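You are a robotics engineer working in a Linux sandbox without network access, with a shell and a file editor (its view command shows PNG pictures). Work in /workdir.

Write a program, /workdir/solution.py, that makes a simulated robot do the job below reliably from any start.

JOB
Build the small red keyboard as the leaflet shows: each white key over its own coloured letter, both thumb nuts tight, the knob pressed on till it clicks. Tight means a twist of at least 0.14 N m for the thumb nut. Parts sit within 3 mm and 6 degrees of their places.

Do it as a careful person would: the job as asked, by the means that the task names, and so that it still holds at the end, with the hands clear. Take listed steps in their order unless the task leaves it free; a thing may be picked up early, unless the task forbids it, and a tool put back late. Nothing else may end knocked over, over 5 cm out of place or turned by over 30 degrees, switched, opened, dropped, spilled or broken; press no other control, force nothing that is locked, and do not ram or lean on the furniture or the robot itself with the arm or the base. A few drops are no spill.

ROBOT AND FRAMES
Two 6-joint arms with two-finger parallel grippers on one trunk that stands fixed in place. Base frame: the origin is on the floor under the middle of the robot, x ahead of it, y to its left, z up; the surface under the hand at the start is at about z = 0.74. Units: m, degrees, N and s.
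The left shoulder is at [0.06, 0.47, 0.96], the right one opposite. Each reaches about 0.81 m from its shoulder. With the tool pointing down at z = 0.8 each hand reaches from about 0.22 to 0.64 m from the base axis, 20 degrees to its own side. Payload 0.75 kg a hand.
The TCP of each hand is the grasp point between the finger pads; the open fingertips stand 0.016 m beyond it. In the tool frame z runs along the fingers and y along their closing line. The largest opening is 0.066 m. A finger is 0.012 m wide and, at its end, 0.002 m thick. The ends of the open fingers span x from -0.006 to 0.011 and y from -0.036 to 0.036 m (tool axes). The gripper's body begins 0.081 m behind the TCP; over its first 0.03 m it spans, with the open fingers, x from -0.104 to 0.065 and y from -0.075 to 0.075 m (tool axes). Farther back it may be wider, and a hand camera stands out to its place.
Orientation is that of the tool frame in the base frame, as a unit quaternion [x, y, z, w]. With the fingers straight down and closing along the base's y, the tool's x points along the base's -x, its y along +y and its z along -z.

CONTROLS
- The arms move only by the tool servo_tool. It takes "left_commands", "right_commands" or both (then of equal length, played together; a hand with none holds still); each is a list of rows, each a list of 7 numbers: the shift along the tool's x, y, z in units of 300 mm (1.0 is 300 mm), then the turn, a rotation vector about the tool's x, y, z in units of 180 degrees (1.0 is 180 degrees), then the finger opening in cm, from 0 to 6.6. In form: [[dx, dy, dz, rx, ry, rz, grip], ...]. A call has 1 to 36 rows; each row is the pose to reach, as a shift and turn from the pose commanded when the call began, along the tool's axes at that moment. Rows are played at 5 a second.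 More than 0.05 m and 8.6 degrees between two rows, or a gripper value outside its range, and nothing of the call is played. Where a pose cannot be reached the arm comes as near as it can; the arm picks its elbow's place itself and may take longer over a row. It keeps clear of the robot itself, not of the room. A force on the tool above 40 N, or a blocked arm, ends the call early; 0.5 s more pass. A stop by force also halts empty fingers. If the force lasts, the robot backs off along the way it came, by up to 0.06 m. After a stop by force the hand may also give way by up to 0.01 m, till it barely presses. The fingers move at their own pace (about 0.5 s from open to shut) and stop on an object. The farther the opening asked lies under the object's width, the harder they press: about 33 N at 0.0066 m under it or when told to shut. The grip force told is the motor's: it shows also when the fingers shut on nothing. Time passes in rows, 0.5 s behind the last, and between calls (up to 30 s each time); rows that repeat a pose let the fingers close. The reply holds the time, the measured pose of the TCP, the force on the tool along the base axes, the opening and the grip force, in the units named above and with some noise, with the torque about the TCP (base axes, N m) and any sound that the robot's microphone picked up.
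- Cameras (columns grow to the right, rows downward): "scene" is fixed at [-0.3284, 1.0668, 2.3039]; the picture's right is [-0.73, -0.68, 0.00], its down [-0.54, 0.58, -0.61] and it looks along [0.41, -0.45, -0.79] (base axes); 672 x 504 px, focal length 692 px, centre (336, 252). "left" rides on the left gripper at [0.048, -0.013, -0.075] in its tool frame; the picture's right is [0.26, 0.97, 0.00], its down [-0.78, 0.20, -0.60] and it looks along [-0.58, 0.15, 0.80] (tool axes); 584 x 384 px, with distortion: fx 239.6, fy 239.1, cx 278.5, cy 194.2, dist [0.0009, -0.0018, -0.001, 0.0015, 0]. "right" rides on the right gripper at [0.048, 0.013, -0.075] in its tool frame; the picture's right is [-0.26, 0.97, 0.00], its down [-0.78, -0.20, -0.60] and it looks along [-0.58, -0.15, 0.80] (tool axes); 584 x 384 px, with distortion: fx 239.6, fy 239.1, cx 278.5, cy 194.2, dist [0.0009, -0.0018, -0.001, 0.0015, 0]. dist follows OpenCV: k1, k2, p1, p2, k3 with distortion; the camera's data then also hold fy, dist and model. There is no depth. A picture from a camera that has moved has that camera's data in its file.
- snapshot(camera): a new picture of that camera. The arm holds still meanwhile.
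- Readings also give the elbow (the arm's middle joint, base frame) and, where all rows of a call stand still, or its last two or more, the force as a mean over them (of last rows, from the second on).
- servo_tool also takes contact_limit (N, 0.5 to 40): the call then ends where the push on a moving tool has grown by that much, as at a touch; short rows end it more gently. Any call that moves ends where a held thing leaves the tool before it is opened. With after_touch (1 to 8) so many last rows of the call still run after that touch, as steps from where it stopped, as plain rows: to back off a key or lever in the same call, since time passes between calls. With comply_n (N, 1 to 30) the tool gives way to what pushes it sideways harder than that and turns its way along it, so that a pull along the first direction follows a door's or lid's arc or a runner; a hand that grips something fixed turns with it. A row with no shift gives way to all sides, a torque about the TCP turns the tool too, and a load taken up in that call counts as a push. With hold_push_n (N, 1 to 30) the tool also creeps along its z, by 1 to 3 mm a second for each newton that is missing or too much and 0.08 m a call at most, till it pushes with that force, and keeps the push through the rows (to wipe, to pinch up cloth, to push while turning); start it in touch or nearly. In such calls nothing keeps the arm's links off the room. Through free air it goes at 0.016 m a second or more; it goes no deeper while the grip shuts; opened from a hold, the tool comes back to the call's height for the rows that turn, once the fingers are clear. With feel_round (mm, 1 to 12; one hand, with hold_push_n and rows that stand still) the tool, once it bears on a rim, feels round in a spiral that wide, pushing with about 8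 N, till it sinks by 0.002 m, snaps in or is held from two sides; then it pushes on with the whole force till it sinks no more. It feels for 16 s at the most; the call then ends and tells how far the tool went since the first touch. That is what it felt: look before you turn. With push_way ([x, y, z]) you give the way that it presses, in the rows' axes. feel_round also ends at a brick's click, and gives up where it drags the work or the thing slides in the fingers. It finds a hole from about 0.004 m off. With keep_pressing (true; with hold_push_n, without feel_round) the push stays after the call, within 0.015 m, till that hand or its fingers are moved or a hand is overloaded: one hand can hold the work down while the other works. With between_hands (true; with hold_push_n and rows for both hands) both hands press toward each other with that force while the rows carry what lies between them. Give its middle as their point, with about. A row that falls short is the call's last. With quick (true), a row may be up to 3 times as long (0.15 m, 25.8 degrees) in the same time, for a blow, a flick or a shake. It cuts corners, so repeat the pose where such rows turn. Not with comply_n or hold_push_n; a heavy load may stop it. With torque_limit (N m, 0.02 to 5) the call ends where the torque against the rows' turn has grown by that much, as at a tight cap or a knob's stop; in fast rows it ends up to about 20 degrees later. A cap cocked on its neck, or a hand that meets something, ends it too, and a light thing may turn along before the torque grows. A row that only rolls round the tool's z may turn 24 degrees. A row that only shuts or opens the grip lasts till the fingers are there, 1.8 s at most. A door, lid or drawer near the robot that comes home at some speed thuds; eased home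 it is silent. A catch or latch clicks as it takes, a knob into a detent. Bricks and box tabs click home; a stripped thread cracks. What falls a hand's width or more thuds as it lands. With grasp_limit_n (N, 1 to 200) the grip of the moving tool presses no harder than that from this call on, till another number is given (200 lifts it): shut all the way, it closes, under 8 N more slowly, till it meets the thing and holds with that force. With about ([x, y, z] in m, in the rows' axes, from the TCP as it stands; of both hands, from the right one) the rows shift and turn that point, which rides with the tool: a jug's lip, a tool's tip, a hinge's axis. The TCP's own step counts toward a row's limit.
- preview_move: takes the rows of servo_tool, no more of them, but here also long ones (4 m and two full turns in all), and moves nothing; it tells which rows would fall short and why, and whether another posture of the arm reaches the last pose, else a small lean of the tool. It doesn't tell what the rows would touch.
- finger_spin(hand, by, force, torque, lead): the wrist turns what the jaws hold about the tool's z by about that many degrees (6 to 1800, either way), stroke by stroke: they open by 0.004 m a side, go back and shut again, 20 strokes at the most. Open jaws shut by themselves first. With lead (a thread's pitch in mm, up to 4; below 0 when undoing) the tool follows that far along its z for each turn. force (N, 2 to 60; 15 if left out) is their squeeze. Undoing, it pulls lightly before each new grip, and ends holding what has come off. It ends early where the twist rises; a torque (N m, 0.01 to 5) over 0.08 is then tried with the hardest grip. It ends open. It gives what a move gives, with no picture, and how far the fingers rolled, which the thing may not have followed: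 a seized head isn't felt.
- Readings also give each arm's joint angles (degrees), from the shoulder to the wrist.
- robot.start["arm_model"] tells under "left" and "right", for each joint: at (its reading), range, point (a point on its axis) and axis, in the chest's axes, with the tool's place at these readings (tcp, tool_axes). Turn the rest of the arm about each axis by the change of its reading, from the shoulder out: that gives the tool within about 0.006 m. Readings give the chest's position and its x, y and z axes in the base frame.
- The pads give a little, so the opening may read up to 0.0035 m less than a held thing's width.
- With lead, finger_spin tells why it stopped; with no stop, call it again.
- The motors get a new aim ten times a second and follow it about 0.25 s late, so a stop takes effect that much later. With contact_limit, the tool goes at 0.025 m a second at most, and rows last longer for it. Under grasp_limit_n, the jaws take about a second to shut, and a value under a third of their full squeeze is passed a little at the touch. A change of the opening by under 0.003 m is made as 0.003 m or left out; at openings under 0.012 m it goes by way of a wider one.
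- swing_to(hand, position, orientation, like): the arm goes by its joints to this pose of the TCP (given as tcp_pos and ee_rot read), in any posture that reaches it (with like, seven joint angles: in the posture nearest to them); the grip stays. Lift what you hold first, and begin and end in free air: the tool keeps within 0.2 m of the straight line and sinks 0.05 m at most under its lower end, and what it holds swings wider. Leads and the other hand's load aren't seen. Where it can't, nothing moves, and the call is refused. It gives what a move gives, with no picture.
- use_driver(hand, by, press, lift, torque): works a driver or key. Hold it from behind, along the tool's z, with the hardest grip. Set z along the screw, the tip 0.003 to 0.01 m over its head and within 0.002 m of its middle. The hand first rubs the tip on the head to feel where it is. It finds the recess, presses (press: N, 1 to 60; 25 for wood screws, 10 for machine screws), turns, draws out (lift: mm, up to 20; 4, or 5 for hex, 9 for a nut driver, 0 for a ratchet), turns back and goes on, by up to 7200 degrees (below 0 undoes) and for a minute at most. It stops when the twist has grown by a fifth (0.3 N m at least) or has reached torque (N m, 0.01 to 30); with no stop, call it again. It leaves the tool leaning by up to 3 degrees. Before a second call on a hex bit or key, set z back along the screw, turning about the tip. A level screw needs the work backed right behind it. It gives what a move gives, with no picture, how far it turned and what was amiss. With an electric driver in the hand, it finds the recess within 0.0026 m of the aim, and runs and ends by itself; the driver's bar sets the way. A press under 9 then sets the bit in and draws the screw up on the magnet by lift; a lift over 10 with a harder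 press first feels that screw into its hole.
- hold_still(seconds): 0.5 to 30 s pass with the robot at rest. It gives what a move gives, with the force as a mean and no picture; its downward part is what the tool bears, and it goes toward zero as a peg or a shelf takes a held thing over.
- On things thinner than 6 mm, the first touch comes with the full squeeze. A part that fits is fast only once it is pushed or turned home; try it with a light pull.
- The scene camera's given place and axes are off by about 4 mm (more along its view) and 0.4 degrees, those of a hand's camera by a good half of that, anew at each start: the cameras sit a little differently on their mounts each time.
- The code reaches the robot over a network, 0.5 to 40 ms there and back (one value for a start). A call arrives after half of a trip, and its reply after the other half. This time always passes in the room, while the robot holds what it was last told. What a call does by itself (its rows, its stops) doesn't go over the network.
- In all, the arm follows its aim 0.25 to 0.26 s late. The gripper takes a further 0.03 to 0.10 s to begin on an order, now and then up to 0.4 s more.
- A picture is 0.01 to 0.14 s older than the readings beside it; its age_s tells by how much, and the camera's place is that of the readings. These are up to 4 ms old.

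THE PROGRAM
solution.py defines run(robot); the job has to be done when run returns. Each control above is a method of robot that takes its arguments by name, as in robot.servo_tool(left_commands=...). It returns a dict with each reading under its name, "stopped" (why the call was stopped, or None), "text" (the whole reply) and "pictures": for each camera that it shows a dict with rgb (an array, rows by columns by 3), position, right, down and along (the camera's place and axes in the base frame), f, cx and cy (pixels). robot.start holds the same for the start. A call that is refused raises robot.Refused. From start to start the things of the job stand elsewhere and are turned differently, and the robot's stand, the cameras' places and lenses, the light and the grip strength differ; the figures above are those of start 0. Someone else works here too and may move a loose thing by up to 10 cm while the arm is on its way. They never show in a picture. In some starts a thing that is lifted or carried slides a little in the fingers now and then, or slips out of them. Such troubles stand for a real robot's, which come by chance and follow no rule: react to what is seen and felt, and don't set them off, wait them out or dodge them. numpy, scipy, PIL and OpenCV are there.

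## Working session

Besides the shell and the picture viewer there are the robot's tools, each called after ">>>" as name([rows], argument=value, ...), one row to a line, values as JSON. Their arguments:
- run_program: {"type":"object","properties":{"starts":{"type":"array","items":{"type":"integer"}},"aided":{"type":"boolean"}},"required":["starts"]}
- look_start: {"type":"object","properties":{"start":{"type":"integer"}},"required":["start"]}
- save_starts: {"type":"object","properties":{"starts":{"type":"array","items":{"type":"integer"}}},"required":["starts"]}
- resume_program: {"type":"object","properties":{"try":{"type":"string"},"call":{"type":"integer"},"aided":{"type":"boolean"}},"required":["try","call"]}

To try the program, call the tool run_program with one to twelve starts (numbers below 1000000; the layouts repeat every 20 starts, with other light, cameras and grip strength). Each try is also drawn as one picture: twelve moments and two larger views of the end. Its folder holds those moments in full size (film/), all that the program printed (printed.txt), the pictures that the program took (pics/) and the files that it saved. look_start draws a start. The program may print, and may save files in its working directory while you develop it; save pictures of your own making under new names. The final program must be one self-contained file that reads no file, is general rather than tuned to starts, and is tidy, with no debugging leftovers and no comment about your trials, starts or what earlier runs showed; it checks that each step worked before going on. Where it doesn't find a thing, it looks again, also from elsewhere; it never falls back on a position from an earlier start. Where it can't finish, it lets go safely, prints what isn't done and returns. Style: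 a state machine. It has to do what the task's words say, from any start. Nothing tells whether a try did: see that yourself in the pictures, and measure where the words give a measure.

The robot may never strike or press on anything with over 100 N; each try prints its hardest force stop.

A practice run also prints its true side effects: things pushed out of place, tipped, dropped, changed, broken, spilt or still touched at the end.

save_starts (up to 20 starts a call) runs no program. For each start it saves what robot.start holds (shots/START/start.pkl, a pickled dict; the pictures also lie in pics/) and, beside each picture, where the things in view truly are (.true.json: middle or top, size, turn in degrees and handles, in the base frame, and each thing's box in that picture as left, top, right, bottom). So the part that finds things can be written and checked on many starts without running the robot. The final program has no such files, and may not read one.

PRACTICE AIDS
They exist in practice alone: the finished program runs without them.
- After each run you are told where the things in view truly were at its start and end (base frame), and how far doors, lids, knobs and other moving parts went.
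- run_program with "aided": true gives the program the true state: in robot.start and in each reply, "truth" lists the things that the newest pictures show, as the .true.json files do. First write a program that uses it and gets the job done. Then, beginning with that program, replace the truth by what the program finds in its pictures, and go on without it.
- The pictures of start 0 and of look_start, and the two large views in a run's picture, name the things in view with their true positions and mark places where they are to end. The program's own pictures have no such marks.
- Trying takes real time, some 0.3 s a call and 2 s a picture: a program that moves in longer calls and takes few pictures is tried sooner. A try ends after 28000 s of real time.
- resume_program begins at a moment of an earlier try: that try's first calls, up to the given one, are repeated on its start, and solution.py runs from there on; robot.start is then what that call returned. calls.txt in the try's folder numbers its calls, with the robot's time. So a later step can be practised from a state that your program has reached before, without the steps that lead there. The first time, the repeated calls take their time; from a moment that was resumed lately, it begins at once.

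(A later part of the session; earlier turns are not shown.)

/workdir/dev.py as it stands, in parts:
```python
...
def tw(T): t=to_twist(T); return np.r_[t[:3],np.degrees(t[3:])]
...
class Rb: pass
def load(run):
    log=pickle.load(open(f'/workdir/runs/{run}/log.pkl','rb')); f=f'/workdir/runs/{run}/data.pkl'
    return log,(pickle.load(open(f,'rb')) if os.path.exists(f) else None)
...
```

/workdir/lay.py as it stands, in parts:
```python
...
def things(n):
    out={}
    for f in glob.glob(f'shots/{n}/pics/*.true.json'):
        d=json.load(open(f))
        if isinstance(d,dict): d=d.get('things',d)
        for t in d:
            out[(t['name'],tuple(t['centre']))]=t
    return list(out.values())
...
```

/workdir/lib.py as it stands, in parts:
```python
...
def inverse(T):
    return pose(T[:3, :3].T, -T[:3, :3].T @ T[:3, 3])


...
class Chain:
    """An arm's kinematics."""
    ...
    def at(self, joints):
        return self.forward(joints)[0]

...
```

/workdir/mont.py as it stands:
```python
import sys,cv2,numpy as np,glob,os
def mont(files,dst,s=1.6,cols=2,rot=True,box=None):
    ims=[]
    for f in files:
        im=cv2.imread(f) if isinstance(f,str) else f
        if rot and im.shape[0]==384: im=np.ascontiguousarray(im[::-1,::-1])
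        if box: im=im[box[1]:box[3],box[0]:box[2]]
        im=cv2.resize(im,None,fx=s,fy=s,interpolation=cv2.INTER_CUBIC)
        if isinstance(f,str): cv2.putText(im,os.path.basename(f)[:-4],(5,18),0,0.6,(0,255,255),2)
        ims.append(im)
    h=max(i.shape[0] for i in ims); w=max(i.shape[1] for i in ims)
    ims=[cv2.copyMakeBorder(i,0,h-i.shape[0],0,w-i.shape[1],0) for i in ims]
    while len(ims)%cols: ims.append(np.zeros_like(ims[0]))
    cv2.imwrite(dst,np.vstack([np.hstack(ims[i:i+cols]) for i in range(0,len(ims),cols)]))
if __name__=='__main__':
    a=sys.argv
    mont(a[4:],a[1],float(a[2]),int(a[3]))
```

```bash
cd /workdir && cat src/50_arm.py src/55_calibration.py x_common.py x_keys.py rec.py dev.py
```

```text
# ---------------------------------------------------------------------------
# The arms. Their joints read off by small constant angles, which pictures of
# the case reveal, and rest short of their aim by what friction holds back.
# ---------------------------------------------------------------------------

JOINTS = [0, 1, 3, 4, 5, 6]
DOWN = turn(Y, 180)
FRICTION = np.radians([0.18, 0.52, 0.38, 0.06, 0.08, 0.2])
USUAL_SAG = np.radians([0.0, 0.1, -0.08, 0.0, 0.2, 0.0])
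SAG_RANGE = np.radians([0.3, 0.8, 0.6, 0.5, 0.6, 0.4])
FULLY_OPEN = 66.0
TWIST_WEIGHT = np.r_[np.ones(3), np.full(3, 200.0 ** 2)]


class Trouble(Exception):
    """A step went otherwise than planned."""


def read_pose(axes, position):
    return pose(Rotation.from_matrix(np.array(axes, float).T).as_matrix(), 1000 * np.array(position))


def camera_of(data):
    return read_pose([data['right'], data['down'], data['along']], data['position'])


def finger_body(gap, margin=0.0):
    """The fingers in the tool's frame."""
    pieces = []
    for sign in (1, -1):
        def ring(x0, x1, y0, y1, z):
            return rectangle(x0 - margin, x1 + margin,
                             *sorted([sign * (gap / 2 + y0 - margin), sign * (gap / 2 + y1 + margin)]), z)
        rings = [(ring(-17, 25, 2, 27, -58), ring(3, 12, 0, 2, 16 + margin)),
                 (ring(-17, 31, 5, 27, -58), ring(0, 28, 3.5, 27, -38))]
        pieces += [Piece(near, far, 'finger', edges=None) for near, far in rings]
    return Body(pieces)


class Chain:
    """An arm's kinematics."""

    def __init__(self, start, side):
        model, chest = start['arm_model'][side], read_pose(start['chest axes'], start['chest position'])
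        self.zero, self.limits = (np.radians(np.array(model[key])[JOINTS]) for key in ('at', 'range'))
        self.points = apply(chest, 1000 * np.array(model['point'])[JOINTS])
        self.axes = unit(np.array(model['axis'])[JOINTS]) @ chest[:3, :3].T
        self.tool = chest @ read_pose(model['tool_axes'], model['tcp'])
        shoulder, elbow, wrist = self.points[[1, 2, 4]]
        self.shoulder, self.wrist = shoulder, apply(inverse(self.tool), wrist)
        self.span = np.linalg.norm(elbow - shoulder) + np.linalg.norm(wrist - elbow)

    def forward(self, joints):
        """The tool's pose and its Jacobian."""
        R, at, axes, points = np.eye(3), np.zeros(3), [], []
        for axis, point, angle in zip(self.axes, self.points, joints - self.zero):
            axes.append(R @ axis)
            points.append(R @ point + at)
            R = R @ rotation(axis * angle)
            at = points[-1] - R @ point
        T = pose(R, at) @ self.tool
        return T, np.vstack([np.cross(axes, T[:3, 3] - points).T, np.transpose(axes)])

    def at(self, joints):
        return self.forward(joints)[0]

    def spare_reach(self, T):
        return self.span - np.linalg.norm(apply(T, self.wrist) - self.shoulder)

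    def solve(self, T, near=None):
        """The joints for a pose of the tool, or None."""
        if near is None:
            swing = heading(apply(T, self.wrist) - self.shoulder) - heading(self.points[4] - self.shoulder)
            near = np.radians([np.degrees(self.zero[0]) + wrapped(swing) * self.axes[0, 2], 30, 60, 0, 80, 0])
            here, J = self.forward(near)
            near[5] = np.radians(heading(here[:3, :3].T @ T[:3, 0])) * (J[3:, 5] @ here[:3, 2])
            joints = self.solve(T, near)
            return None if joints is None else np.r_[joints[:5], np.radians(wrapped(np.degrees(joints[5])))]
        joints = np.array(near)
        for _ in range(25):
            here, J = self.forward(joints)
            miss = np.r_[T[:3, 3] - here[:3, 3], cv2.Rodrigues(T[:3, :3] @ here[:3, :3].T)[0].ravel()]
            step = np.linalg.solve(J.T @ (J * TWIST_WEIGHT[:, None]) + 1e-2 * np.eye(6), J.T @ (TWIST_WEIGHT * miss))
            joints += step * min(1, 0.4 / (np.abs(step).max() + 1e-12))
            if np.abs(step).max() < 1e-4:
                return joints if np.abs(miss[:3]).max() < 0.3 else None
        return None


class Arm:
    def __init__(self, robot, side):
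        self.robot, self.side = robot, side
        self.chain = Chain(robot.start, side)
        self.offsets, self.sag, self.lean = np.zeros(6), USUAL_SAG.copy(), np.zeros(6)
        self.opening = FULLY_OPEN
        self.read(robot.start)
        self.aim = self.joints.copy()
        self.told_mount = inverse(self.chain.at(self.joints)) @ camera_of(robot.start['pictures'][side])
        self.mount = self.told_mount

    def read(self, reply):
        """Take in a reply; the joint angles are sharpened by the more finely given pose."""
        self.reply = reply
        joints = np.radians(np.array(self.reading('joint angles'))[JOINTS])
        here, J = self.chain.forward(joints)
        told = pose(Rotation.from_quat(self.reading('ee_rot')).as_matrix(), 1000 * np.array(self.reading('tcp_pos')))
        miss = np.r_[told[:3, 3] - here[:3, 3], rotation_vector(told @ here.T)]
        weight = stiffness(0.12, 0.05)
        self.joints = joints + np.linalg.solve(J.T @ weight @ J + np.eye(6) / np.radians(0.04) ** 2, J.T @ weight @ miss)
        self.gap = 1000 * self.reading('finger_gap')

    def reading(self, name):
        return self.reply[f'{self.side}_{name}']

    @property
    def tool(self):
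        return self.chain.at(self.joints + self.offsets)

    def posture(self, T, spare=7.0):
        """Joint readings that put the tool at T, well away from limits and singular postures; or None."""
        joints = self.chain.solve(T) if self.chain.spare_reach(T) > spare else None
        if joints is None:
            return None
        joints = joints - self.offsets
        room = np.minimum(joints - self.chain.limits[:, 0], self.chain.limits[:, 1] - joints).min()
        return joints if room > np.radians(2) and joints[4] > np.radians(20) else None

    def line(self, first, last, pace):
        """Joint readings along a straight line between two postures, pace mm apart."""
        ends = [self.chain.at(joints)[:3, 3] for joints in (first, last)]
        change = last - first
        swing = np.abs(change[[0, 3, 5]]).sum() + abs(change[[1, 2, 4]].sum())
        count = int(max(np.linalg.norm(ends[1] - ends[0]), np.degrees(swing) * 5) / pace) + 1
        path = []
        for share in np.arange(1, count) / count:
            joints = first + share * change
            straight = self.chain.solve(pose(self.chain.at(joints), ends[0] + share * (ends[1] - ends[0])), joints)
            path.append(joints if straight is None else straight)
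        return path + [last]

    def rows(self, path):
        """Rows for as much of a path as one call takes, each with its aim and the sides that it leans to."""
        origin, before, aim, lean, steps = inverse(self.chain.at(self.aim)), self.joints, self.aim, self.lean, []
        for joints in path[:34]:
            moving = np.abs(joints - before) > np.radians(0.02)
            lean, before = np.where(moving, np.sign(joints - before), lean), np.where(moving, joints, before)
            aim = np.where(moving, joints - self.sag + lean * FRICTION, aim)
            twist = to_twist(origin @ self.chain.at(aim))
            steps.append(([*map(float, twist[:3] / 300), *map(float, twist[3:] / np.pi), self.opening / 10], aim, lean))
            if np.linalg.norm(twist[3:]) > np.radians(150):
                break
        return steps

    def follow(self, path, learn=1.0, **options):
        """Play a path of joint readings; learn is the share of what is left over that counts as sag."""
        while path:
            steps, former = self.rows(path), self.aim
            path, rows = path[len(steps):], [step[0] for step in steps]
            self.read(self.robot.servo_tool(**{f'{self.side}_commands': rows + rows[-1:]}, **options))
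            _, self.aim, self.lean = steps[-1]
            if self.reply['stopped'] or any('out of reach' in key for key in self.reply):
                self.forget_aim()
                return False
            left_over = self.joints - self.aim + self.lean * FRICTION - self.sag
            sag = self.sag + learn * left_over * (self.aim != former)
            self.sag = np.clip(sag, USUAL_SAG - SAG_RANGE, USUAL_SAG + SAG_RANGE)
            self.aim = self.aim + sag - self.sag
        return True

    def ease(self, T, guides, learn=0.6, **options):
        """A short move that brings some points of the tool's frame as near as can be to where T has them.

        Each joint that moves adds its own scatter, more so when it turns back, so only those move that pay for it.
        """
        here, J = self.chain.forward(self.joints + self.offsets)
        points = apply(here, guides)
        levers = [J[:3] + np.cross(J[3:].T, point - here[:3, 3]).T for point in points]
        scale = np.r_[np.tile([1 / 0.3, 1 / 0.3, 1 / 0.8], len(points)) / np.sqrt(len(points)), 1 / np.radians([0.5, 0.5, 1.5])]
        effect = np.vstack(levers + [J[3:]]) * scale[:, None]
        wanted = np.r_[(apply(T, guides) - points).ravel(), rotation_vector(T @ here.T)] * scale

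        def plan(chosen):
            change = np.linalg.lstsq(effect * chosen, wanted, rcond=1e-9)[0] * chosen
            scatter = np.radians(np.where(change * self.lean > 0, 0.045, 0.09)) * chosen
            return ((wanted - effect @ change) ** 2).sum() + ((effect * scatter) ** 2).sum(), change

        change = min((plan(np.array(chosen)) for chosen in np.ndindex((2,) * 6)), key=lambda plan: plan[0])[1]
        count = int(np.linalg.norm(J[:3] @ change) / 1.5) + 2
        return not change.any() or self.follow(list(np.linspace(self.joints, self.joints + change, count + 1)[1:]), learn, **options)

    def off(self, T, guides):
        """How far sideways the worst of some points of the tool's frame is from where T has it."""
        return np.linalg.norm((apply(self.tool, guides) - apply(T, guides))[:, :2], axis=1).max()

    def forget_aim(self):
        self.aim, self.lean = self.joints - self.sag, np.zeros(6)

    def move(self, *poses, pace=32.0, learn=1.0, **options):
        path = [self.joints]
        for T in poses:
            joints = self.posture(T, spare=3.0)
            if joints is None:
                raise Trouble('a pose is out of reach')
            path += self.line(path[-1], joints, pace)
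        return self.follow(path[1:], learn, **options)

    def grip(self, opening, **options):
        self.opening = float(np.clip(opening, 0, FULLY_OPEN))
        rows = [[0.0] * 6 + [self.opening / 10]] * 3
        self.read(self.robot.servo_tool(**{f'{self.side}_commands': rows}, **options))

    def look(self):
        data = self.robot.snapshot(camera=self.side)['pictures'][self.side]
        return self.picture(data)

    def picture(self, data):
        joints = self.chain.solve(camera_of(data) @ inverse(self.told_mount), self.joints)
        picture = Picture(data, np.eye(4))
        picture.joints, picture.fingers = self.joints if joints is None else joints, finger_body(self.gap, 2.0)
        return self.placed(picture)

    def placed(self, picture):
        """Give a picture the place that the present calibration puts it at."""
        picture.tool = self.chain.at(picture.joints + self.offsets)
        picture.camera, picture.hidden = picture.tool @ self.mount, [(picture.fingers, picture.tool)]
        return picture

    def viewpoint(self, target, yaw, tilt, distance):
        """The tool's pose that shows a point in the part of the picture that the fingers leave free."""
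        R = turn(Z, yaw) @ turn(Y, tilt) @ DOWN
        return shift(*target) @ R @ shift(*-apply(self.mount, distance * unit(np.array([0, -0.3, 1]))))


def calibrate(arm, sightings, case, case_known):
    """Fit an arm's joint offsets, its camera's seat and the case's pose to sightings of the case.

    A sighting is (joint readings, the case as the camera saw it, the information on that).
    Gives the case's pose and the largest misfit, in standard deviations.
    """
    roots = [np.linalg.cholesky(np.linalg.inv(np.linalg.inv(information) + np.linalg.inv(stiffness(0.15, 0.05)))).T
             for _, _, information in sightings]
    case = shift(*case[:2, 3], TABLE) @ turn(Z, heading(case[:3, 0]))
    usual = 1 / np.r_[np.radians([0.7, 0.7, 1.0, 3, 3, 4]), [2.0] * 3, np.radians([0.25] * 3)]

    def misfits(x):
        mount, place = arm.told_mount @ from_twist(x[6:12]), case @ from_twist(x[12:])
        rows = [root @ to_twist(inverse(arm.chain.at(joints + x[:6]) @ mount @ seen) @ place)
                for (joints, seen, _), root in zip(sightings, roots)]
        return np.r_[np.ravel(rows), usual * x[:12], np.sqrt(np.diag(case_known)) * x[12:]]

    solved = least_squares(misfits, np.zeros(18), x_scale='jac', loss='soft_l1', f_scale=3)
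    arm.offsets, arm.mount = solved.x[:6], arm.told_mount @ from_twist(solved.x[6:12])
    return case @ from_twist(solved.x[12:]), np.linalg.norm(solved.fun[:-18].reshape(-1, 6), axis=1).max()


DATA = []
def tw(T): t = to_twist(T); return np.r_[t[:3], np.degrees(t[3:])]
def quick_cal(robot, L):
    p = L.picture(robot.start['pictures']['left']); f = find_case(p)
    seen = lambda p, f: (p.joints, inverse(p.camera) @ f.pose, f.information)
    known = stiffness([50, 50, .5], [.03, .03, 10]); S = [seen(p, f)]; case, _ = calibrate(L, S, f.pose, known)
    for (x, y), yaw, tilt, d in [((0, -20), 0, 5, 230), ((20, 0), -80, -10, 200), ((-20, 0), 60, 20, 200), ((0, -20), 0, 30, 180), ((0, -20), -20, -20, 180), ((0, 0), -60, 30, 180), ((-60, -50), 0, 0, 150), ((60, -50), 0, 0, 150)]:
        T = L.viewpoint(apply(case, (x, y, 25)), yaw, tilt, d)
        if L.posture(T) is None: continue
        L.move(T); p = L.look()
        f = fit([p], CASE, case, stiffness(8, 2), reach=10) if len(S) > 2 else None
        if f is None or f.score < 0.6: f = find_case(p)
        if f is None: continue
        S.append(seen(p, f)); case, m = calibrate(L, S, case, known)
    print(np.degrees(L.offsets), to_twist(inverse(L.told_mount) @ L.mount)[:3], 'misfit %.1f' % m)
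    return case
def snap(robot, L, tag, **kw):
    p = L.look(); DATA.append(dict(tag=tag, i=len(robot.log) - 1, camera=p.camera, tool=p.tool, gap=L.gap, **kw)); return p
def note(**kw): DATA[-1].update(kw)
def dump(): pickle.dump(DATA, open('data.pkl', 'wb'))
TIP = np.array([7.5, 0, 16])
def grasp_at(point, yaw): return shift(*point) @ turn(Z, yaw) @ DOWN @ shift(*-TIP)
def main(robot):
    L, R = Arm(robot, 'left'), Arm(robot, 'right')
    R.move(shift(330, -330, 960) @ DOWN)
    case = quick_cal(robot, L); placed = []
    tr = {tuple(t['centre']): t for name, kw, r in robot.log for t in r.get('truth') or []}.values()
    c = [t for t in tr if 'case' in t['name']][0]; C = shift(c['centre'][0] * 1000, c['centre'][1] * 1000, 740) @ turn(Z, c['yaw'])
    G = shift(*(case[:3, 3] - C[:3, 3])); G = case @ inverse(C)
    left = sorted([t for t in tr if t['centre'][1] > c['centre'][1] + .1 and 'piano' in t['name']], key=lambda t: t['centre'][1])
    kinds = ['E', 'black', 'B', 'black', 'C', 'black', 'G']
    things = [[k, G @ shift(t['centre'][0] * 1000, t['centre'][1] * 1000, 746) @ turn(Z, t['yaw'])] for k, t in zip(kinds, left)]
    t = [t for t in tr if 'rail' in t['name']][0]; things.append(['rail', G @ shift(t['centre'][0] * 1000, t['centre'][1] * 1000, 746) @ turn(Z, (t['yaw'] + 180) % 180 - 180)])
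    blacks = [-73.1, -44.4, 49.6]
    try:
      for th in [things[i] for i in (4, 0, 6, 2, 1, 3, 5, 7)]:
        kind, T = th; body = BODIES[kind]; things = [x for x in things if x is not th]
        others = [(BODIES[k], U) for k, U in things]
        if kind == 'black': g, width, seat, holes, touch, rel = grasp_at((0, -10, 22.5), 90), 11.7, shift(blacks.pop(0), 5, BED), [(0, 31.5, 0), (0, -26.5, 0)], 19, 1
        elif kind == 'rail': g, width, seat, holes, touch, rel = grasp_at((-23, 0, 5), 180), 22, shift(0, PIN_ROW, DECK), [(-108, 0, 0), (108, 0, 0)], 23.5, 1
        else: g, width, seat, holes, touch, rel = grasp_at((0, -30, 13), 90), 22.2, shift(WHITE_PLACES[kind], -20, BED), [(sum(TAILS[kind]) / 2, 56.5, 0), (0, -35.5, 0)], 19, 9
        L.opening = 66
        L.move(shift(z=max(0, 860 - L.tool[2, 3])) @ L.tool, L.viewpoint(apply(T, body.centre), heading(T[:3, 1]) - 90 * (kind == 'rail'), 0, 170))
        p = snap(robot, L, 'see', kind=kind); f = fit([p], body, T, stiffness([4, 4, .7], [.5, .5, 2]), others, 8); T = f.pose; note(T=T, score=f.score)
        L.opening = width + 16
        L.move(shift(z=35) @ T @ g); p2 = snap(robot, L, 'over', kind=kind); f = fit([p, p2], body, T, stiffness([4, 4, 1], [.5, .5, 2]), others, 4); T = f.pose; note(T=T, score=f.score)
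        L.move(shift(z=12) @ T @ g, pace=8); L.ease(T @ g, [TIP]); e = tw(inverse(T @ g) @ L.tool); L.grip(0); gap = L.gap
        held = inverse(L.tool) @ T
        L.move(shift(z=45) @ L.tool, pace=15); p = snap(robot, L, 'held', kind=kind)
        f = fit([p], body, p.tool @ inverse(g), stiffness(1.5, 1), others, 6); held = inverse(p.tool) @ f.pose; note(T=f.pose, score=f.score)
        print(kind, 'grasp err', e[:3], 'gap %.1f' % gap, 'held', tw(g @ held), '%.2f %d' % (f.score, f.extent))
        scene = lambda: [(BODIES[k], case @ U) for k, U in placed]
        goal = lambda h: case @ shift(z=h) @ seat @ inverse(held)
        L.move(shift(z=860 - L.tool[2, 3]) @ L.tool, goal(touch + 50), goal(touch + 22), pace=22)
        p = snap(robot, L, 'hover', kind=kind)
        f = fit([p], body, p.tool @ held, stiffness(1.5, 1), scene() + [(CASE, case)], 4); h2 = inverse(p.tool) @ f.pose
        fc = fit([p], CASE, case, stiffness([1.5, 1.5, .3], [.05, .05, .4]), scene() + [(body, f.pose)], 4); note(T=f.pose, score=f.score, case=fc.pose, placed=list(placed))
        print('  held change', tw(inverse(held) @ h2), '%.2f' % f.score, 'case change', tw(inverse(case) @ fc.pose), '%.2f %d' % (fc.score, fc.extent)); held, case = h2, fc.pose
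        guides = apply(held, holes); offs = []
        for h in (15, 9, 4): L.ease(goal(touch + h), guides); offs.append(L.off(goal(0), guides))
        for k in range(5):
            if offs[-1] < .5: break
            L.ease(goal(touch + 3.5), guides); offs.append(L.off(goal(0), guides))
        L.ease(goal(touch - 7), guides, learn=0); e1 = tw(inverse(case @ seat) @ L.tool @ held)
        L.ease(goal(rel), guides, learn=0); e2 = tw(inverse(case @ seat) @ L.tool @ held)
        p = snap(robot, L, 'down', kind=kind); f = fit([p], body, p.tool @ held, stiffness(1.5, 2), scene() + [(CASE, case)], 6); note(T=f.pose, score=f.score, case=case, placed=list(placed))
        print('  offs', np.array(offs), e1[:3], e2[:3], 'seen', tw(inverse(case @ seat) @ f.pose), '%.2f' % f.score)
        L.grip(width + 6); L.move(shift(z=25) @ L.tool, pace=12); L.opening = 66
        L.move(L.viewpoint(apply(case @ seat, body.centre), 0, 0, 170)); p = snap(robot, L, 'done', kind=kind)
        f = fit([p], body, case @ seat, stiffness(3, 2), scene() + [(CASE, case)], 6); note(T=f.pose, score=f.score, case=case, placed=list(placed))
        print('  seated', tw(inverse(case @ seat) @ f.pose), '%.2f' % f.score); placed.append((kind, seat))
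    finally: dump()
import pickle, time, traceback
np.set_printoptions(precision=2, suppress=True, linewidth=170)
class Recorder:
    def __init__(s, robot):
        s.robot, s.start, s.Refused, s.log = robot, robot.start, robot.Refused, [('start', {}, robot.start)]
    def __getattr__(s, name):
        def call(**kw):
            r = getattr(s.robot, name)(**kw); s.log.append((name, kw, r)); return r
        return call
    def save(s): pickle.dump(s.log, open('log.pkl', 'wb'))
    def __reduce__(s): return (str, ('robot',))
def run(robot):
    rec = Recorder(robot); t = time.time(); c = time.process_time()
    try: main(rec)
    except BaseException: print(traceback.format_exc()[-1500:])
    finally: rec.save(); print('calls', len(rec.log) - 1, 'real %.0f cpu %.0f' % (time.time() - t, time.process_time() - c))
import glob,pickle,sys,time,json
_src=''.join(open(f).read() for f in sorted(glob.glob('/workdir/src/[0-9]*.py')))
open('/workdir/lib.py','w').write(_src)
from lib import *
np.set_printoptions(precision=2, suppress=True, linewidth=170)
from mont import mont
def read_camera(p): return pose(Rotation.from_matrix(np.array([p['right'],p['down'],p['along']]).T).as_matrix(),np.array(p['position'])*1000)
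def read_tool(r,side): return pose(Rotation.from_quat(r[side+'_ee_rot']).as_matrix(),np.array(r[side+'_tcp_pos'])*1000)
def mm(T): T=T.copy(); T[:3,3]*=1000; return T
def tw(T): t=to_twist(T); return np.r_[t[:3],np.degrees(t[3:])]
def draw(pic,things,others=(),s=2,gamma=0.75,box=None,label=None):
    im=cv2.resize(((np.clip(pic.rgb[...,::-1],0,255)/255)**gamma*255).astype('u1'),None,fx=s,fy=s,interpolation=cv2.INTER_CUBIC)
    for i,(b,T) in enumerate(things):
        e=Edges(pic,b,T,list(things[:i])+list(things[i+1:])+list(others),3)
        if not len(e.points): continue
        m,sure=e.misses(T,0.8)
        for p,su in zip(e.pixels,sure):
            cv2.circle(im,tuple(int(round(x*16)) for x in (p+.5)*s-.5),int(8*s**.5),(0,255,0) if su>0.5 else (0,0,255),-1,cv2.LINE_AA,4)
    if pic.size[1]==384: im=np.ascontiguousarray(im[::-1,::-1])
    if box: im=np.ascontiguousarray(im[int(box[1]*s):int(box[3]*s),int(box[0]*s):int(box[2]*s)])
    if label is not None: cv2.putText(im,str(label),(5,20),0,0.6,(0,255,255),2)
    return im
def sheet(ims,name='v/a.png',cols=2): mont(ims,'/workdir/'+name,1,cols,rot=False)
def param_fit(make,par,items,iters=8,sig=2.0,verbose=True):
    """items: dicts with pics, T, prior, others, key. make(par,key)->Body. Joint fit of par and poses."""
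    par=dict(par); names=list(par); p0=np.array([par[n] for n in names]); keys={it['key'] for it in items}
    for k in range(iters):
        B={key:make(par,key) for key in keys}; dB={}
        for key in keys:
            d=[]
            for n in names:
                b=make({**par,n:par[n]+1e-4},key)
                d.append((b.points-B[key].points)/1e-4 if b.points.shape==B[key].points.shape else 0*B[key].points)
            dB[key]=np.array(d)
        H=np.eye(len(names))/sig**2; g=-(np.array([par[n] for n in names])-p0)/sig**2; sp=max(0.8,2.0*0.7**k); back=[]; sc=[]
        for it in items:
            it.setdefault('anchor',it['T']); A=np.zeros((6+len(names),)*2); b=np.zeros(6+len(names)); fo=ex=1e-9
            for pic in it['pics']:
                e=Edges(pic,B[it['key']],it['T'],it.get('others',()),np.ceil(2*sp+1))
                if not len(e.points): continue
                m,su=e.misses(it['T'],sp); J=e.jacobian(it['T']); J=np.c_[J,np.einsum('nj,pnj->np',J[:,:3],dB[it['key']][:,e.index])]
                w=e.weight*su/0.7**2; A+=J.T@(J*w[:,None]); b+=J.T@(w*m); fo+=e.weight@su; ex+=e.weight.sum()
            A[:6,:6]+=it['prior']; b[:6]-=it['prior']@to_twist(inverse(it['anchor'])@it['T']); Ai=np.linalg.inv(A[:6,:6])
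            H+=A[6:,6:]-A[6:,:6]@Ai@A[:6,6:]; g+=b[6:]-A[6:,:6]@Ai@b[:6]; back.append((Ai,A[:6,6:],b[:6])); it['score']=fo/ex
        d=np.linalg.solve(H,g)*1.3
        for n,x in zip(names,d): par[n]+=x
        for it,(Ai,A,b) in zip(items,back): it['T']=it['T']@from_twist(Ai@(b-A@d))
    sd=np.sqrt(np.diag(np.linalg.inv(H)))
    if verbose: print(' '.join('%s=%.2f(%.2f)'%(n,par[n],s) for n,s in zip(names,sd))); print('scores',np.array([it['score'] for it in items]))
    return par
def finger_blocks(gap,m=2.5):
    out=[]
    for sg in (1,-1):
        y=lambda a,b:sorted((sg*(gap/2+a),sg*(gap/2+b)))
        out.append(Piece(rectangle(-17-m,25+m,*y(2,27+m),-58),rectangle(3-m,12+m,*y(-m,2+m),16+m),'finger',edges=None))
        out.append(Piece(rectangle(-17-m,34,*y(3.5,27+m),-58),rectangle(0,31,*y(1.5,27+m),-38),'finger',edges=None))
        out.append(Piece(rectangle(-20,25,*y(4,27+m),-90),rectangle(-17-m,25,*y(4,27+m),-58),'finger',edges=None))
    return Body(out)
import os
class Rb: pass
def load(run):
    log=pickle.load(open(f'/workdir/runs/{run}/log.pkl','rb')); f=f'/workdir/runs/{run}/data.pkl'
    return log,(pickle.load(open(f,'rb')) if os.path.exists(f) else None)
def picture_of(log,d):
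    data=list(log[d['i']][2]['pictures'].values())[0]
    p=Picture(data,d['camera'],[(finger_body(d['gap'],2.0),d['tool'])]); p.tool=d['tool']; return p
```

View /workdir/start0/pics/000_scene.png

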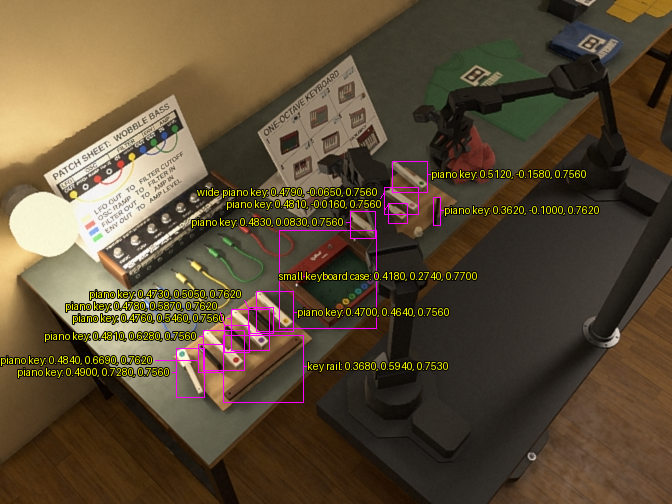

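```bash
cd /workdir && cat x_id.py t_id.py t_ease.py lay.py x_survey.py; ls runs; python -c "
from lay import *
for t in things(0): print(t)
"
```

```text
def main(robot):
    L = Arm(robot, 'left'); out = []; C = L.chain.at(L.aim)
    def raw(Ts, tag, hold=1):
        nonlocal C
        rows = []
        for T in Ts:
            t = to_twist(inverse(C) @ T); rows.append([*map(float, t[:3] / 300), *map(float, t[3:] / np.pi), 6.6])
        L.read(robot.servo_tool(left_commands=rows + rows[-1:] * hold)); C = Ts[-1]
        out.append((tag, C, L.joints))
    H = shift(380, 260, 900) @ DOWN
    def go(T, n, tag): raw([between(C, T, (k + 1) / n) for k in range(n)], tag)
    try:
        go(H, 10, 'big')
        for tag, step, n in (('roll', turn(Z, .12), 14), ('roll+z', turn(Z, .12) @ shift(z=2), 14), ('z', shift(z=.25), 12), ('y', shift(y=.3), 16), ('y+z', shift(y=.3, z=2), 12), ('pitch', turn(Y, .12), 12)):
            if tag in ('roll+z', 'y+z'): go(shift(z=20) @ H, 3, 'up'); go(H, 3, 'pre')
            for k in range(n): go(C @ step, 1, tag)
    finally: pickle.dump(out, open('data.pkl', 'wb'))
from dev import *
log,out=load(sorted(glob.glob('runs/*/data.pkl'))[-1].split('/')[1]); rb=Rb(); rb.start=log[0][2]; ch=Chain(rb.start,'left')
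tags=[t for t in dict.fromkeys(o[0] for o in out) if t not in('big','up','pre')]; W=290; im=np.full((W*len(tags)//2+20,W*6,3),255,np.uint8); h=W//2
for r,tag in enumerate(tags):
    idx=[i for i,o in enumerate(out) if o[0]==tag]; idx=[idx[0]-1]+idx
    q=np.degrees([out[i][2] for i in idx]); a=np.degrees([ch.solve(out[i][1],out[i][2]) for i in idx])
    for j in range(6):
        m=(a[:,j].max()+a[:,j].min())/2; sc=min(70,(h-10)/(np.ptp(np.r_[a[:,j],q[:,j]])+.3))
        for v,c in((a,(170,170,170)),(q,(0,0,220))):
            pts=np.array([(W*j+10+k*16,h*r+h/2+10-(v[k,j]-m)*sc) for k in range(len(idx))],np.int32); cv2.polylines(im,[pts],False,c,1,cv2.LINE_AA)
            for p in pts: cv2.circle(im,tuple(map(int,p)),2,c,-1)
        cv2.putText(im,'%s j%d %.0fpx/deg'%(tag,j,sc),(W*j+5,h*r+20),0,.45,(0,0,0),1)
cv2.imwrite('v/a.png',im)
from dev import *
log,D=load(sys.argv[1]); rb=Rb(); rb.start=log[0][2]; L=Arm(rb,'left'); seq=[]
for i,(name,kw,rep) in enumerate(log):
    if name=='servo_tool' and 'left_commands' in kw:
        row=np.array(kw['left_commands'][-1]); a0,q0=L.aim,L.joints
        L.read(rep); L.aim=L.chain.solve(L.chain.at(L.aim)@from_twist(np.r_[row[:3]*300,row[3:6]*np.pi]),L.joints); seq.append((i,L.aim-a0,L.joints-q0,L.joints-L.aim,len(kw['left_commands'])))
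hs=[d['i'] for d in D if d['tag']=='hover']; ds=[d['i'] for d in D if d['tag']=='down']
for k in map(int,sys.argv[2:]):
    print('insertion',k)
    for i,da,dq,lag,n in seq:
        if hs[k]-2<i<ds[k]: print('%2d'%n,'daim',np.degrees(da),'dq',np.degrees(dq),'lag',np.degrees(lag))
import pickle,json,glob,numpy as np,cv2
def things(n):
    out={}
    for f in glob.glob(f'shots/{n}/pics/*.true.json'):
        d=json.load(open(f))
        if isinstance(d,dict): d=d.get('things',d)
        for t in d:
            out[(t['name'],tuple(t['centre']))]=t
    return list(out.values())
if __name__=='__main__':
    print(json.dumps(things(0)[:2]))
    ims=[]
    for n in range(20):
        im=np.full((240,560,3),40,np.uint8)
        P=lambda x,y:(int((820-y)*0.46),int((660-x)*0.46))
        for t in things(n):
            c=np.array(t['centre'])*1000; s=np.array(t['size'])*1000; a=np.radians(t['yaw']); R=np.array([[np.cos(a),-np.sin(a)],[np.sin(a),np.cos(a)]])
            pts=np.array([P(*(c[:2]+R@(np.array(k)*s[:2]/2))) for k in [(-1,-1),(1,-1),(1,1),(-1,1)]])
            col=(0,0,200) if 'case' in t['name'] else (255,255,255) if s[1]>100 and 'key' in t['name'] and 'rail' not in t['name'] else (0,200,255) if 'nut' in t['name'] else (255,0,255) if 'knob' in t['name'] else (40,100,160) if 'rail' in t['name'] else (255,150,0)
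            cv2.polylines(im,[pts],True,col,1,cv2.LINE_AA)
            if 'piano' in t['name']: cv2.circle(im,P(*(c[:2]+R@[0,-s[1]*.38])),2,col,-1)
        for sg in (1,-1): cv2.circle(im,P(60,470*sg),int(597*.46),(0,120,0),1)
        cv2.putText(im,str(n),(5,20),0,.7,(0,255,255),2); cv2.rectangle(im,(0,0),(559,239),(90,90,90),1)
        ims.append(im)
    ims.append(np.zeros_like(ims[0]))
    cv2.imwrite('v/a.png',np.vstack([np.hstack(ims[i:i+3]) for i in range(0,21,3)]))
def main(robot):
    L, R = Arm(robot, 'left'), Arm(robot, 'right'); D = []
    p = L.picture(robot.start['pictures']['left']); f = find_case(p)
    seen = lambda p, f: (p.joints, inverse(p.camera) @ f.pose, f.information)
    case = shift(*f.pose[:2, 3], TABLE) @ turn(Z, heading(f.pose[:3, 0]))
    R.move(shift(330, -330, 960) @ DOWN)
    def views(arm, plan, S, known, tag):
        nonlocal case
        for (x, y), yaw, tilt, d in plan:
            T = arm.viewpoint(apply(case, (x, y, 25)), yaw, tilt, d)
            if arm.posture(T) is None: continue
            arm.move(T); p = arm.look()
            f = fit([p], CASE, case, stiffness(8, 2), reach=10) if len(S) > 2 else None
            if f is None or f.score < 0.6: f = find_case(p)
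            D.append((tag, arm.side, len(robot.log) - 1, p.joints, f and (inverse(p.camera) @ f.pose, f.information, f.score, f.extent)))
            if f is None: continue
            S.append(seen(p, f)); c, m = calibrate(arm, S, case, known)
            if arm is L: case = c
        print(arm.side, len(S), np.degrees(arm.offsets), to_twist(inverse(arm.told_mount) @ arm.mount)[:3], 'misfit %.1f' % m)
    S = [seen(p, f)]; case, _ = calibrate(L, S, case, stiffness([50, 50, 1], [.03, .03, 10]))
    views(L, [((0, -20), 0, 0, 260), ((20, 0), -70, -10, 230), ((-20, 0), 60, 20, 220), ((0, -20), 0, 30, 200), ((0, -20), -20, -20, 200), ((30, 0), -120, -20, 200),
              ((0, 0), -60, 30, 200), ((0, 0), 100, 0, 220), ((-60, -50), 0, 0, 150), ((60, -50), 0, 0, 150), ((0, 20), -90, 0, 160), ((0, -30), 170, 10, 200)], S, stiffness([50, 50, 1], [.03, .03, 10]), 'cal')
    E = []
    for x, y, z in [(-80, -50, 80), (-79, -49, 80), (-80, -50, 80), (-80, -50, 70), (60, -50, 90), (60, -50.7, 90), (59.3, -50.7, 90), (59.3, -50.7, 70)]:
        T = case @ shift(x, y, z) @ turn(Z, 90) @ DOWN
        for k in range(2):
            if L.posture(T) is None: continue
            q0 = L.joints; L.move(T); E.append((q0, L.posture(T), L.joints, L.aim, L.lean, L.sag, to_twist(inverse(T) @ L.tool)))
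    for arm, sg in ((L, 1), (R, -1)):
        if arm is R:
            L.move(shift(330, 470, 960) @ DOWN)
            views(R, [((60, 0), 70, -20, 330), ((60, 0), 90, -35, 280), ((60, -20), 40, -20, 330), ((70, -20), 100, -20, 300), ((70, -30), 55, -35, 260), ((90, -30), 130, -10, 330), ((110, -30), 75, -50, 240), ((120, -30), 60, 0, 330)], [], stiffness([2, 2, .5], [.03, .03, .4]), 'cal')
        for x, y in [(-90, 230), (10, 230), (110, 230), (110, 410), (10, 410), (-90, 410)]:
            for tilt in (10, 0, -10, -20, -30):
                T = arm.viewpoint(np.r_[case[0, 3] * .5 + 210 + x, case[1, 3] + sg * y, 750], 0, tilt - 10 * (x > 50), 250)
                if arm.posture(T) is not None: break
            else: continue
            arm.move(T); p = arm.look(); D.append(('over', arm.side, len(robot.log) - 1, p.joints, None))
    pickle.dump((D, E, case, {a.side: (a.offsets, a.mount) for a in (L, R)}), open('data.pkl', 'wb'))
002_start0
003_start0
005_start8
006_start10
006_start13
006_start16
006_start9
007_start10
007_start16
008_start10
009_start10
010_start10
{'name': 'small keyboard case', 'centre': [0.418, 0.274, 0.77], 'size': [0.24, 0.195, 0.06], 'yaw': -93.0, 'tilt': 0, 'foot_top_z': [0.74, 0.799], 'box': [187, 6, 379, 185]}
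{'name': 'piano key', 'centre': [0.481, 0.628, 0.756], 'size': [0.022, 0.135, 0.02], 'yaw': -94.0, 'tilt': 0, 'foot_top_z': [0.746, 0.766], 'box': [432, 146, 489, 206]}
{'name': 'piano key', 'centre': [0.481, -0.016, 0.756], 'size': [0.022, 0.135, 0.02], 'yaw': -92.0, 'tilt': 0, 'foot_top_z': [0.746, 0.766], 'box': [49, 62, 88, 131]}
{'name': 'piano key', 'centre': [0.47, 0.464, 0.756], 'size': [0.022, 0.135, 0.02], 'yaw': -94.0, 'tilt': 0, 'foot_top_z': [0.746, 0.766], 'box': [363, 121, 403, 169]}
{'name': 'piano key', 'centre': [0.512, -0.158, 0.756], 'size': [0.022, 0.135, 0.02], 'yaw': -98.0, 'tilt': 0, 'foot_top_z': [0.746, 0.766], 'box': [-26, 71, -1, 131]}
{'name': 'piano key', 'centre': [0.49, 0.728, 0.756], 'size': [0.022, 0.135, 0.02], 'yaw': 72.0, 'tilt': 0, 'foot_top_z': [0.746, 0.766], 'box': [459, 163, 537, 221]}
{'name': 'piano key', 'centre': [0.483, 0.083, 0.756], 'size': [0.022, 0.135, 0.02], 'yaw': -92.0, 'tilt': 0, 'foot_top_z': [0.746, 0.766], 'box': [129, 80, 154, 127]}
{'name': 'piano key', 'centre': [0.476, 0.546, 0.756], 'size': [0.022, 0.135, 0.02], 'yaw': -94.0, 'tilt': 0, 'foot_top_z': [0.746, 0.766], 'box': [398, 134, 447, 187]}
{'name': 'wide piano key', 'centre': [0.479, -0.065, 0.756], 'size': [0.022, 0.135, 0.02], 'yaw': -92.0, 'tilt': 0, 'foot_top_z': [0.746, 0.766], 'box': [6, 53, 60, 134]}
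{'name': 'piano key', 'centre': [0.484, 0.669, 0.762], 'size': [0.012, 0.085, 0.032], 'yaw': -94.0, 'tilt': 0, 'foot_top_z': [0.746, 0.777], 'box': [450, 164, 497, 207]}
{'name': 'piano key', 'centre': [0.478, 0.587, 0.762], 'size': [0.012, 0.085, 0.032], 'yaw': -94.0, 'tilt': 0, 'foot_top_z': [0.746, 0.777], 'box': [416, 154, 457, 197]}
{'name': 'piano key', 'centre': [0.473, 0.505, 0.762], 'size': [0.012, 0.085, 0.032], 'yaw': -94.0, 'tilt': 0, 'foot_top_z': [0.746, 0.777], 'box': [383, 143, 415, 181]}
{'name': 'piano key', 'centre': [0.482, 0.033, 0.762], 'size': [0.012, 0.085, 0.032], 'yaw': -92.0, 'tilt': 0, 'foot_top_z': [0.746, 0.777], 'box': [94, 91, 119, 129]}
{'name': 'piano key', 'centre': [0.362, -0.1, 0.762], 'size': [0.012, 0.085, 0.032], 'yaw': 31.0, 'tilt': 0, 'foot_top_z': [0.746, 0.777], 'box': [-25, -7, 9, 14]}
{'name': 'key rail', 'centre': [0.368, 0.594, 0.753], 'size': [0.238, 0.022, 0.014], 'yaw': -94.0, 'tilt': 0, 'foot_top_z': [0.746, 0.76], 'box': [406, 89, 545, 144]}
{'name': 'thumb nut', 'centre': [0.556, 0.045, 0.752], 'size': [0.022, 0.022, 0.013], 'yaw': -141.0, 'tilt': 0, 'foot_top_z': [0.746, 0.759]}
```

```bash
cd /workdir && python t_id.py && python - <<'E'
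from dev import *
log,out=load('010_start10'); rb=Rb(); rb.start=log[0][2]; ch=Chain(rb.start,'left')
for tag in ('roll','roll+z','pitch'):
    idx=[i for i,o in enumerate(out) if o[0]==tag]; idx=[idx[0]-1]+idx
    print(tag)
    for i in idx:
        print(tw(inverse(out[idx[0]][1])@out[i][1]), tw(inverse(ch.at(out[idx[0]][2]))@ch.at(out[i][2])), np.degrees(out[i][2]-out[idx[0]][2]))
print(log[5][2]['text'])
E
```

```text
roll
[0. 0. 0. 0. 0. 0.] [0. 0. 0. 0. 0. 0.] [0. 0. 0. 0. 0. 0.]
[ 0.    0.    0.    0.   -0.    0.12] [ 0.05  0.11  0.61 -0.03  0.02  0.02] [-0.    0.05  0.05 -0.01 -0.08 -0.02]
[ 0.    0.    0.    0.   -0.    0.24] [ 0.2   0.26  0.86 -0.05  0.05  0.01] [-0.01  0.06  0.09 -0.01 -0.08 -0.02]
[ 0.    0.    0.    0.   -0.    0.36] [ 0.1   0.62  2.26  0.25 -0.06  0.65] [-0.16  0.02  0.46  0.2  -0.67 -0.91]
[ 0.    0.    0.    0.   -0.    0.48] [-0.48  1.63  2.5   0.01 -0.18  0.75] [-0.19  0.05  0.47 -0.1  -0.67 -0.9 ]
[ 0.   0.   0.   0.  -0.   0.6] [-0.41  1.71  2.59 -0.   -0.16  0.75] [-0.2   0.05  0.49 -0.1  -0.67 -0.9 ]
[ 0.    0.    0.    0.   -0.    0.72] [-0.34  1.78  2.67 -0.01 -0.15  0.74] [-0.2   0.05  0.5  -0.1  -0.67 -0.9 ]
[ 0.    0.    0.    0.   -0.    0.84] [-0.34  1.86  2.75 -0.02 -0.14  0.74] [-0.21  0.06  0.51 -0.1  -0.67 -0.9 ]
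[ 0.    0.    0.    0.   -0.    0.96] [-0.26  1.86  2.84 -0.03 -0.13  0.74] [-0.21  0.06  0.52 -0.1  -0.68 -0.9 ]
[ 0.    0.    0.    0.   -0.    1.08] [ 0.52  2.12  3.04 -0.18  0.11  1.31] [-0.17  0.11  0.5  -0.1  -0.42 -1.43]
[ 0.   0.   0.   0.  -0.   1.2] [ 0.53  2.12  3.12 -0.18  0.11  1.3 ] [-0.17  0.12  0.5  -0.1  -0.43 -1.43]
[ 0.    0.    0.    0.   -0.    1.32] [ 0.95  2.47  3.26 -0.28  0.25  1.29] [-0.18  0.14  0.5  -0.11 -0.28 -1.42]
[ 0.    0.    0.    0.   -0.    1.44] [ 0.95  2.47  3.26 -0.28  0.25  1.29] [-0.18  0.14  0.5  -0.11 -0.28 -1.42]
[ 0.    0.    0.    0.   -0.    1.56] [ 0.62  2.62  3.17 -0.34  0.18  1.54] [-0.18  0.15  0.47 -0.21 -0.28 -1.62]
[ 0.    0.    0.    0.   -0.    1.68] [ 0.55  2.63  3.25 -0.34  0.18  1.54] [-0.18  0.17  0.46 -0.21 -0.29 -1.62]
roll+z
[0. 0. 0. 0. 0. 0.] [0. 0. 0. 0. 0. 0.] [0. 0. 0. 0. 0. 0.]
[ 0.    0.    2.    0.   -0.    0.12] [-0.89 -0.52  2.26 -0.02 -0.1   0.05] [ 0.03  0.33  0.01 -0.09 -0.41  0.02]
[ 0.    0.    4.    0.   -0.    0.24] [-0.57 -0.5   3.43  0.02 -0.04  0.03] [ 0.02  0.41  0.15 -0.   -0.61 -0.01]
[ 0.    0.    6.    0.   -0.    0.36] [-0.59 -0.47  5.82  0.03 -0.03 -0.  ] [ 0.01  0.63  0.35  0.01 -1.02  0.  ]
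[ 0.    0.    8.    0.   -0.    0.48] [-0.71 -0.36  8.03  0.03 -0.05 -0.01] [-0.01  0.83  0.53  0.   -1.42 -0.  ]
[ 0.   0.  10.   0.  -0.   0.6] [-0.54 -0.43  9.82  0.06  0.09  0.48] [-0.04  1.04  0.63  0.12 -1.62 -0.59]
[ 0.    0.   12.    0.   -0.    0.72] [-0.66 -0.48 11.79  0.08  0.05  0.48] [-0.04  1.22  0.79  0.12 -2.01 -0.59]
[ 0.    0.   14.    0.   -0.    0.84] [-0.33 -0.31 14.22  0.06  0.08  0.51] [-0.03  1.42  1.04  0.11 -2.41 -0.6 ]
[ 0.    0.   16.    0.   -0.    0.96] [-0.15 -0.33 15.67  0.08  0.07  0.49] [-0.02  1.52  1.2   0.12 -2.71 -0.58]
[ 0.    0.   18.    0.   -0.    1.08] [-0.47 -0.48 18.36  0.01  0.15  1.02] [-0.03  1.9   1.23  0.11 -3.01 -1.11]
[ 0.   0.  20.   0.  -0.   1.2] [-0.23 -0.31 20.09  0.01  0.16  1.11] [-0.03  2.03  1.43  0.11 -3.32 -1.2 ]
[ 0.    0.   22.    0.   -0.    1.32] [-0.57 -0.41 22.54  0.01  0.17  1.07] [-0.04  2.33  1.52  0.12 -3.72 -1.18]
[ 0.    0.   24.    0.   -0.    1.44] [-0.46 -0.46 23.97  0.13  0.12  1.01] [-0.07  2.41  1.73  0.21 -4.11 -1.2 ]
[ 0.    0.   26.    0.   -0.    1.56] [-0.23 -0.65 26.25  0.14  0.12  1.52] [-0.03  2.62  1.92  0.22 -4.51 -1.68]
[ 0.    0.   28.    0.   -0.    1.68] [ 0.04 -0.39 27.76  0.11  0.17  1.51] [-0.04  2.75  2.07  0.23 -4.73 -1.68]
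pitch
[0. 0. 0. 0. 0. 0.] [0. 0. 0. 0. 0. 0.] [0. 0. 0. 0. 0. 0.]
[ 0.    0.    0.   -0.    0.12 -0.  ] [ 0.08  0.09  0.17 -0.01  0.02 -0.02] [-0.01  0.01  0.02  0.   -0.    0.01]
[ 0.    0.    0.   -0.    0.24 -0.  ] [ 0.31  0.26  0.3   0.02  0.09 -0.06] [-0.04  0.    0.07  0.08 -0.01 -0.03]
[ 0.    0.    0.   -0.    0.36 -0.  ] [ 0.31  0.3   0.49  0.05  0.05 -0.08] [-0.05 -0.01  0.12  0.09 -0.1  -0.01]
[ 0.    0.    0.   -0.    0.48 -0.  ] [ 2.81  2.45  2.79 -0.34  1.26  0.09] [-0.29  0.39  0.05  0.47  0.81 -0.63]
[ 0.   0.   0.  -0.   0.6 -0. ] [ 2.61  2.3   2.73 -0.32  1.24  0.07] [-0.29  0.41  0.01  0.48  0.8  -0.61]
[ 0.    0.    0.   -0.    0.72 -0.  ] [ 2.53  2.29  2.64 -0.31  1.22  0.08] [-0.29  0.4  -0.    0.47  0.8  -0.63]
[ 0.    0.    0.   -0.    0.84 -0.  ] [ 2.46  2.3   2.64 -0.31  1.22  0.08] [-0.3   0.41 -0.01  0.47  0.8  -0.63]
[ 0.    0.    0.   -0.    0.96 -0.  ] [ 2.38  2.3   2.64 -0.31  1.21  0.08] [-0.3   0.41 -0.02  0.47  0.79 -0.63]
[ 0.    0.    0.   -0.    1.08 -0.  ] [ 2.38  2.3   2.64 -0.31  1.21  0.08] [-0.3   0.41 -0.02  0.47  0.79 -0.63]
[ 0.   0.   0.  -0.   1.2 -0. ] [ 3.8   3.06  3.95 -0.6   1.84  0.08] [-0.34  0.68 -0.11  0.58  1.3  -0.73]
[ 0.    0.    0.   -0.    1.32 -0.  ] [ 3.53  2.92  3.89 -0.57  1.82  0.05] [-0.35  0.7  -0.16  0.59  1.3  -0.71]
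[ 0.    0.    0.   -0.    1.44 -0.  ] [ 3.98  2.7   3.91 -0.44  2.1   0.08] [-0.42  0.76 -0.24  0.89  1.49 -0.98]
time_s: 6.4
left_tcp_pos: [0.3811, 0.2584, 0.9038]
left_ee_rot: [0.005, 1.0, -0.003, 0.004]
left_ft_force: [1.5, -0.1, 1.2]
left_wrist_torque: [-0.06, 0.03, -0.03]
left_finger_gap: 0.0661
left_grip_force: 0.0
left_joint angles: [33.4, 11.2, 0.0, 106.5, 0.0, 61.7, 32.7]
left_elbow: [0.1568, 0.406, 1.2429]
right_tcp_pos: [0.326, -0.1349, 0.9993]
right_ee_rot: [-0.003, 1.0, -0.007, -0.006]
right_ft_force: [1.8, 3.8, 0.9]
right_wrist_torque: [-0.09, -0.01, -0.06]
right_finger_gap: 0.0661
right_grip_force: 0.0
right_joint angles: [51.5, 14.7, 0.0, 82.2, 0.0, 84.2, 51.2]
right_elbow: [0.1429, -0.3651, 1.235]
left joints allow a turn about the tool's z of: [200.0, -140.0]
chest position: [-0.0001, 0.0001, 0.9601]
chest axes: [[1.0, 0.0, 0.0], [0.0, 1.0, 0.0], [0.0, 0.0, 1.0]]
```

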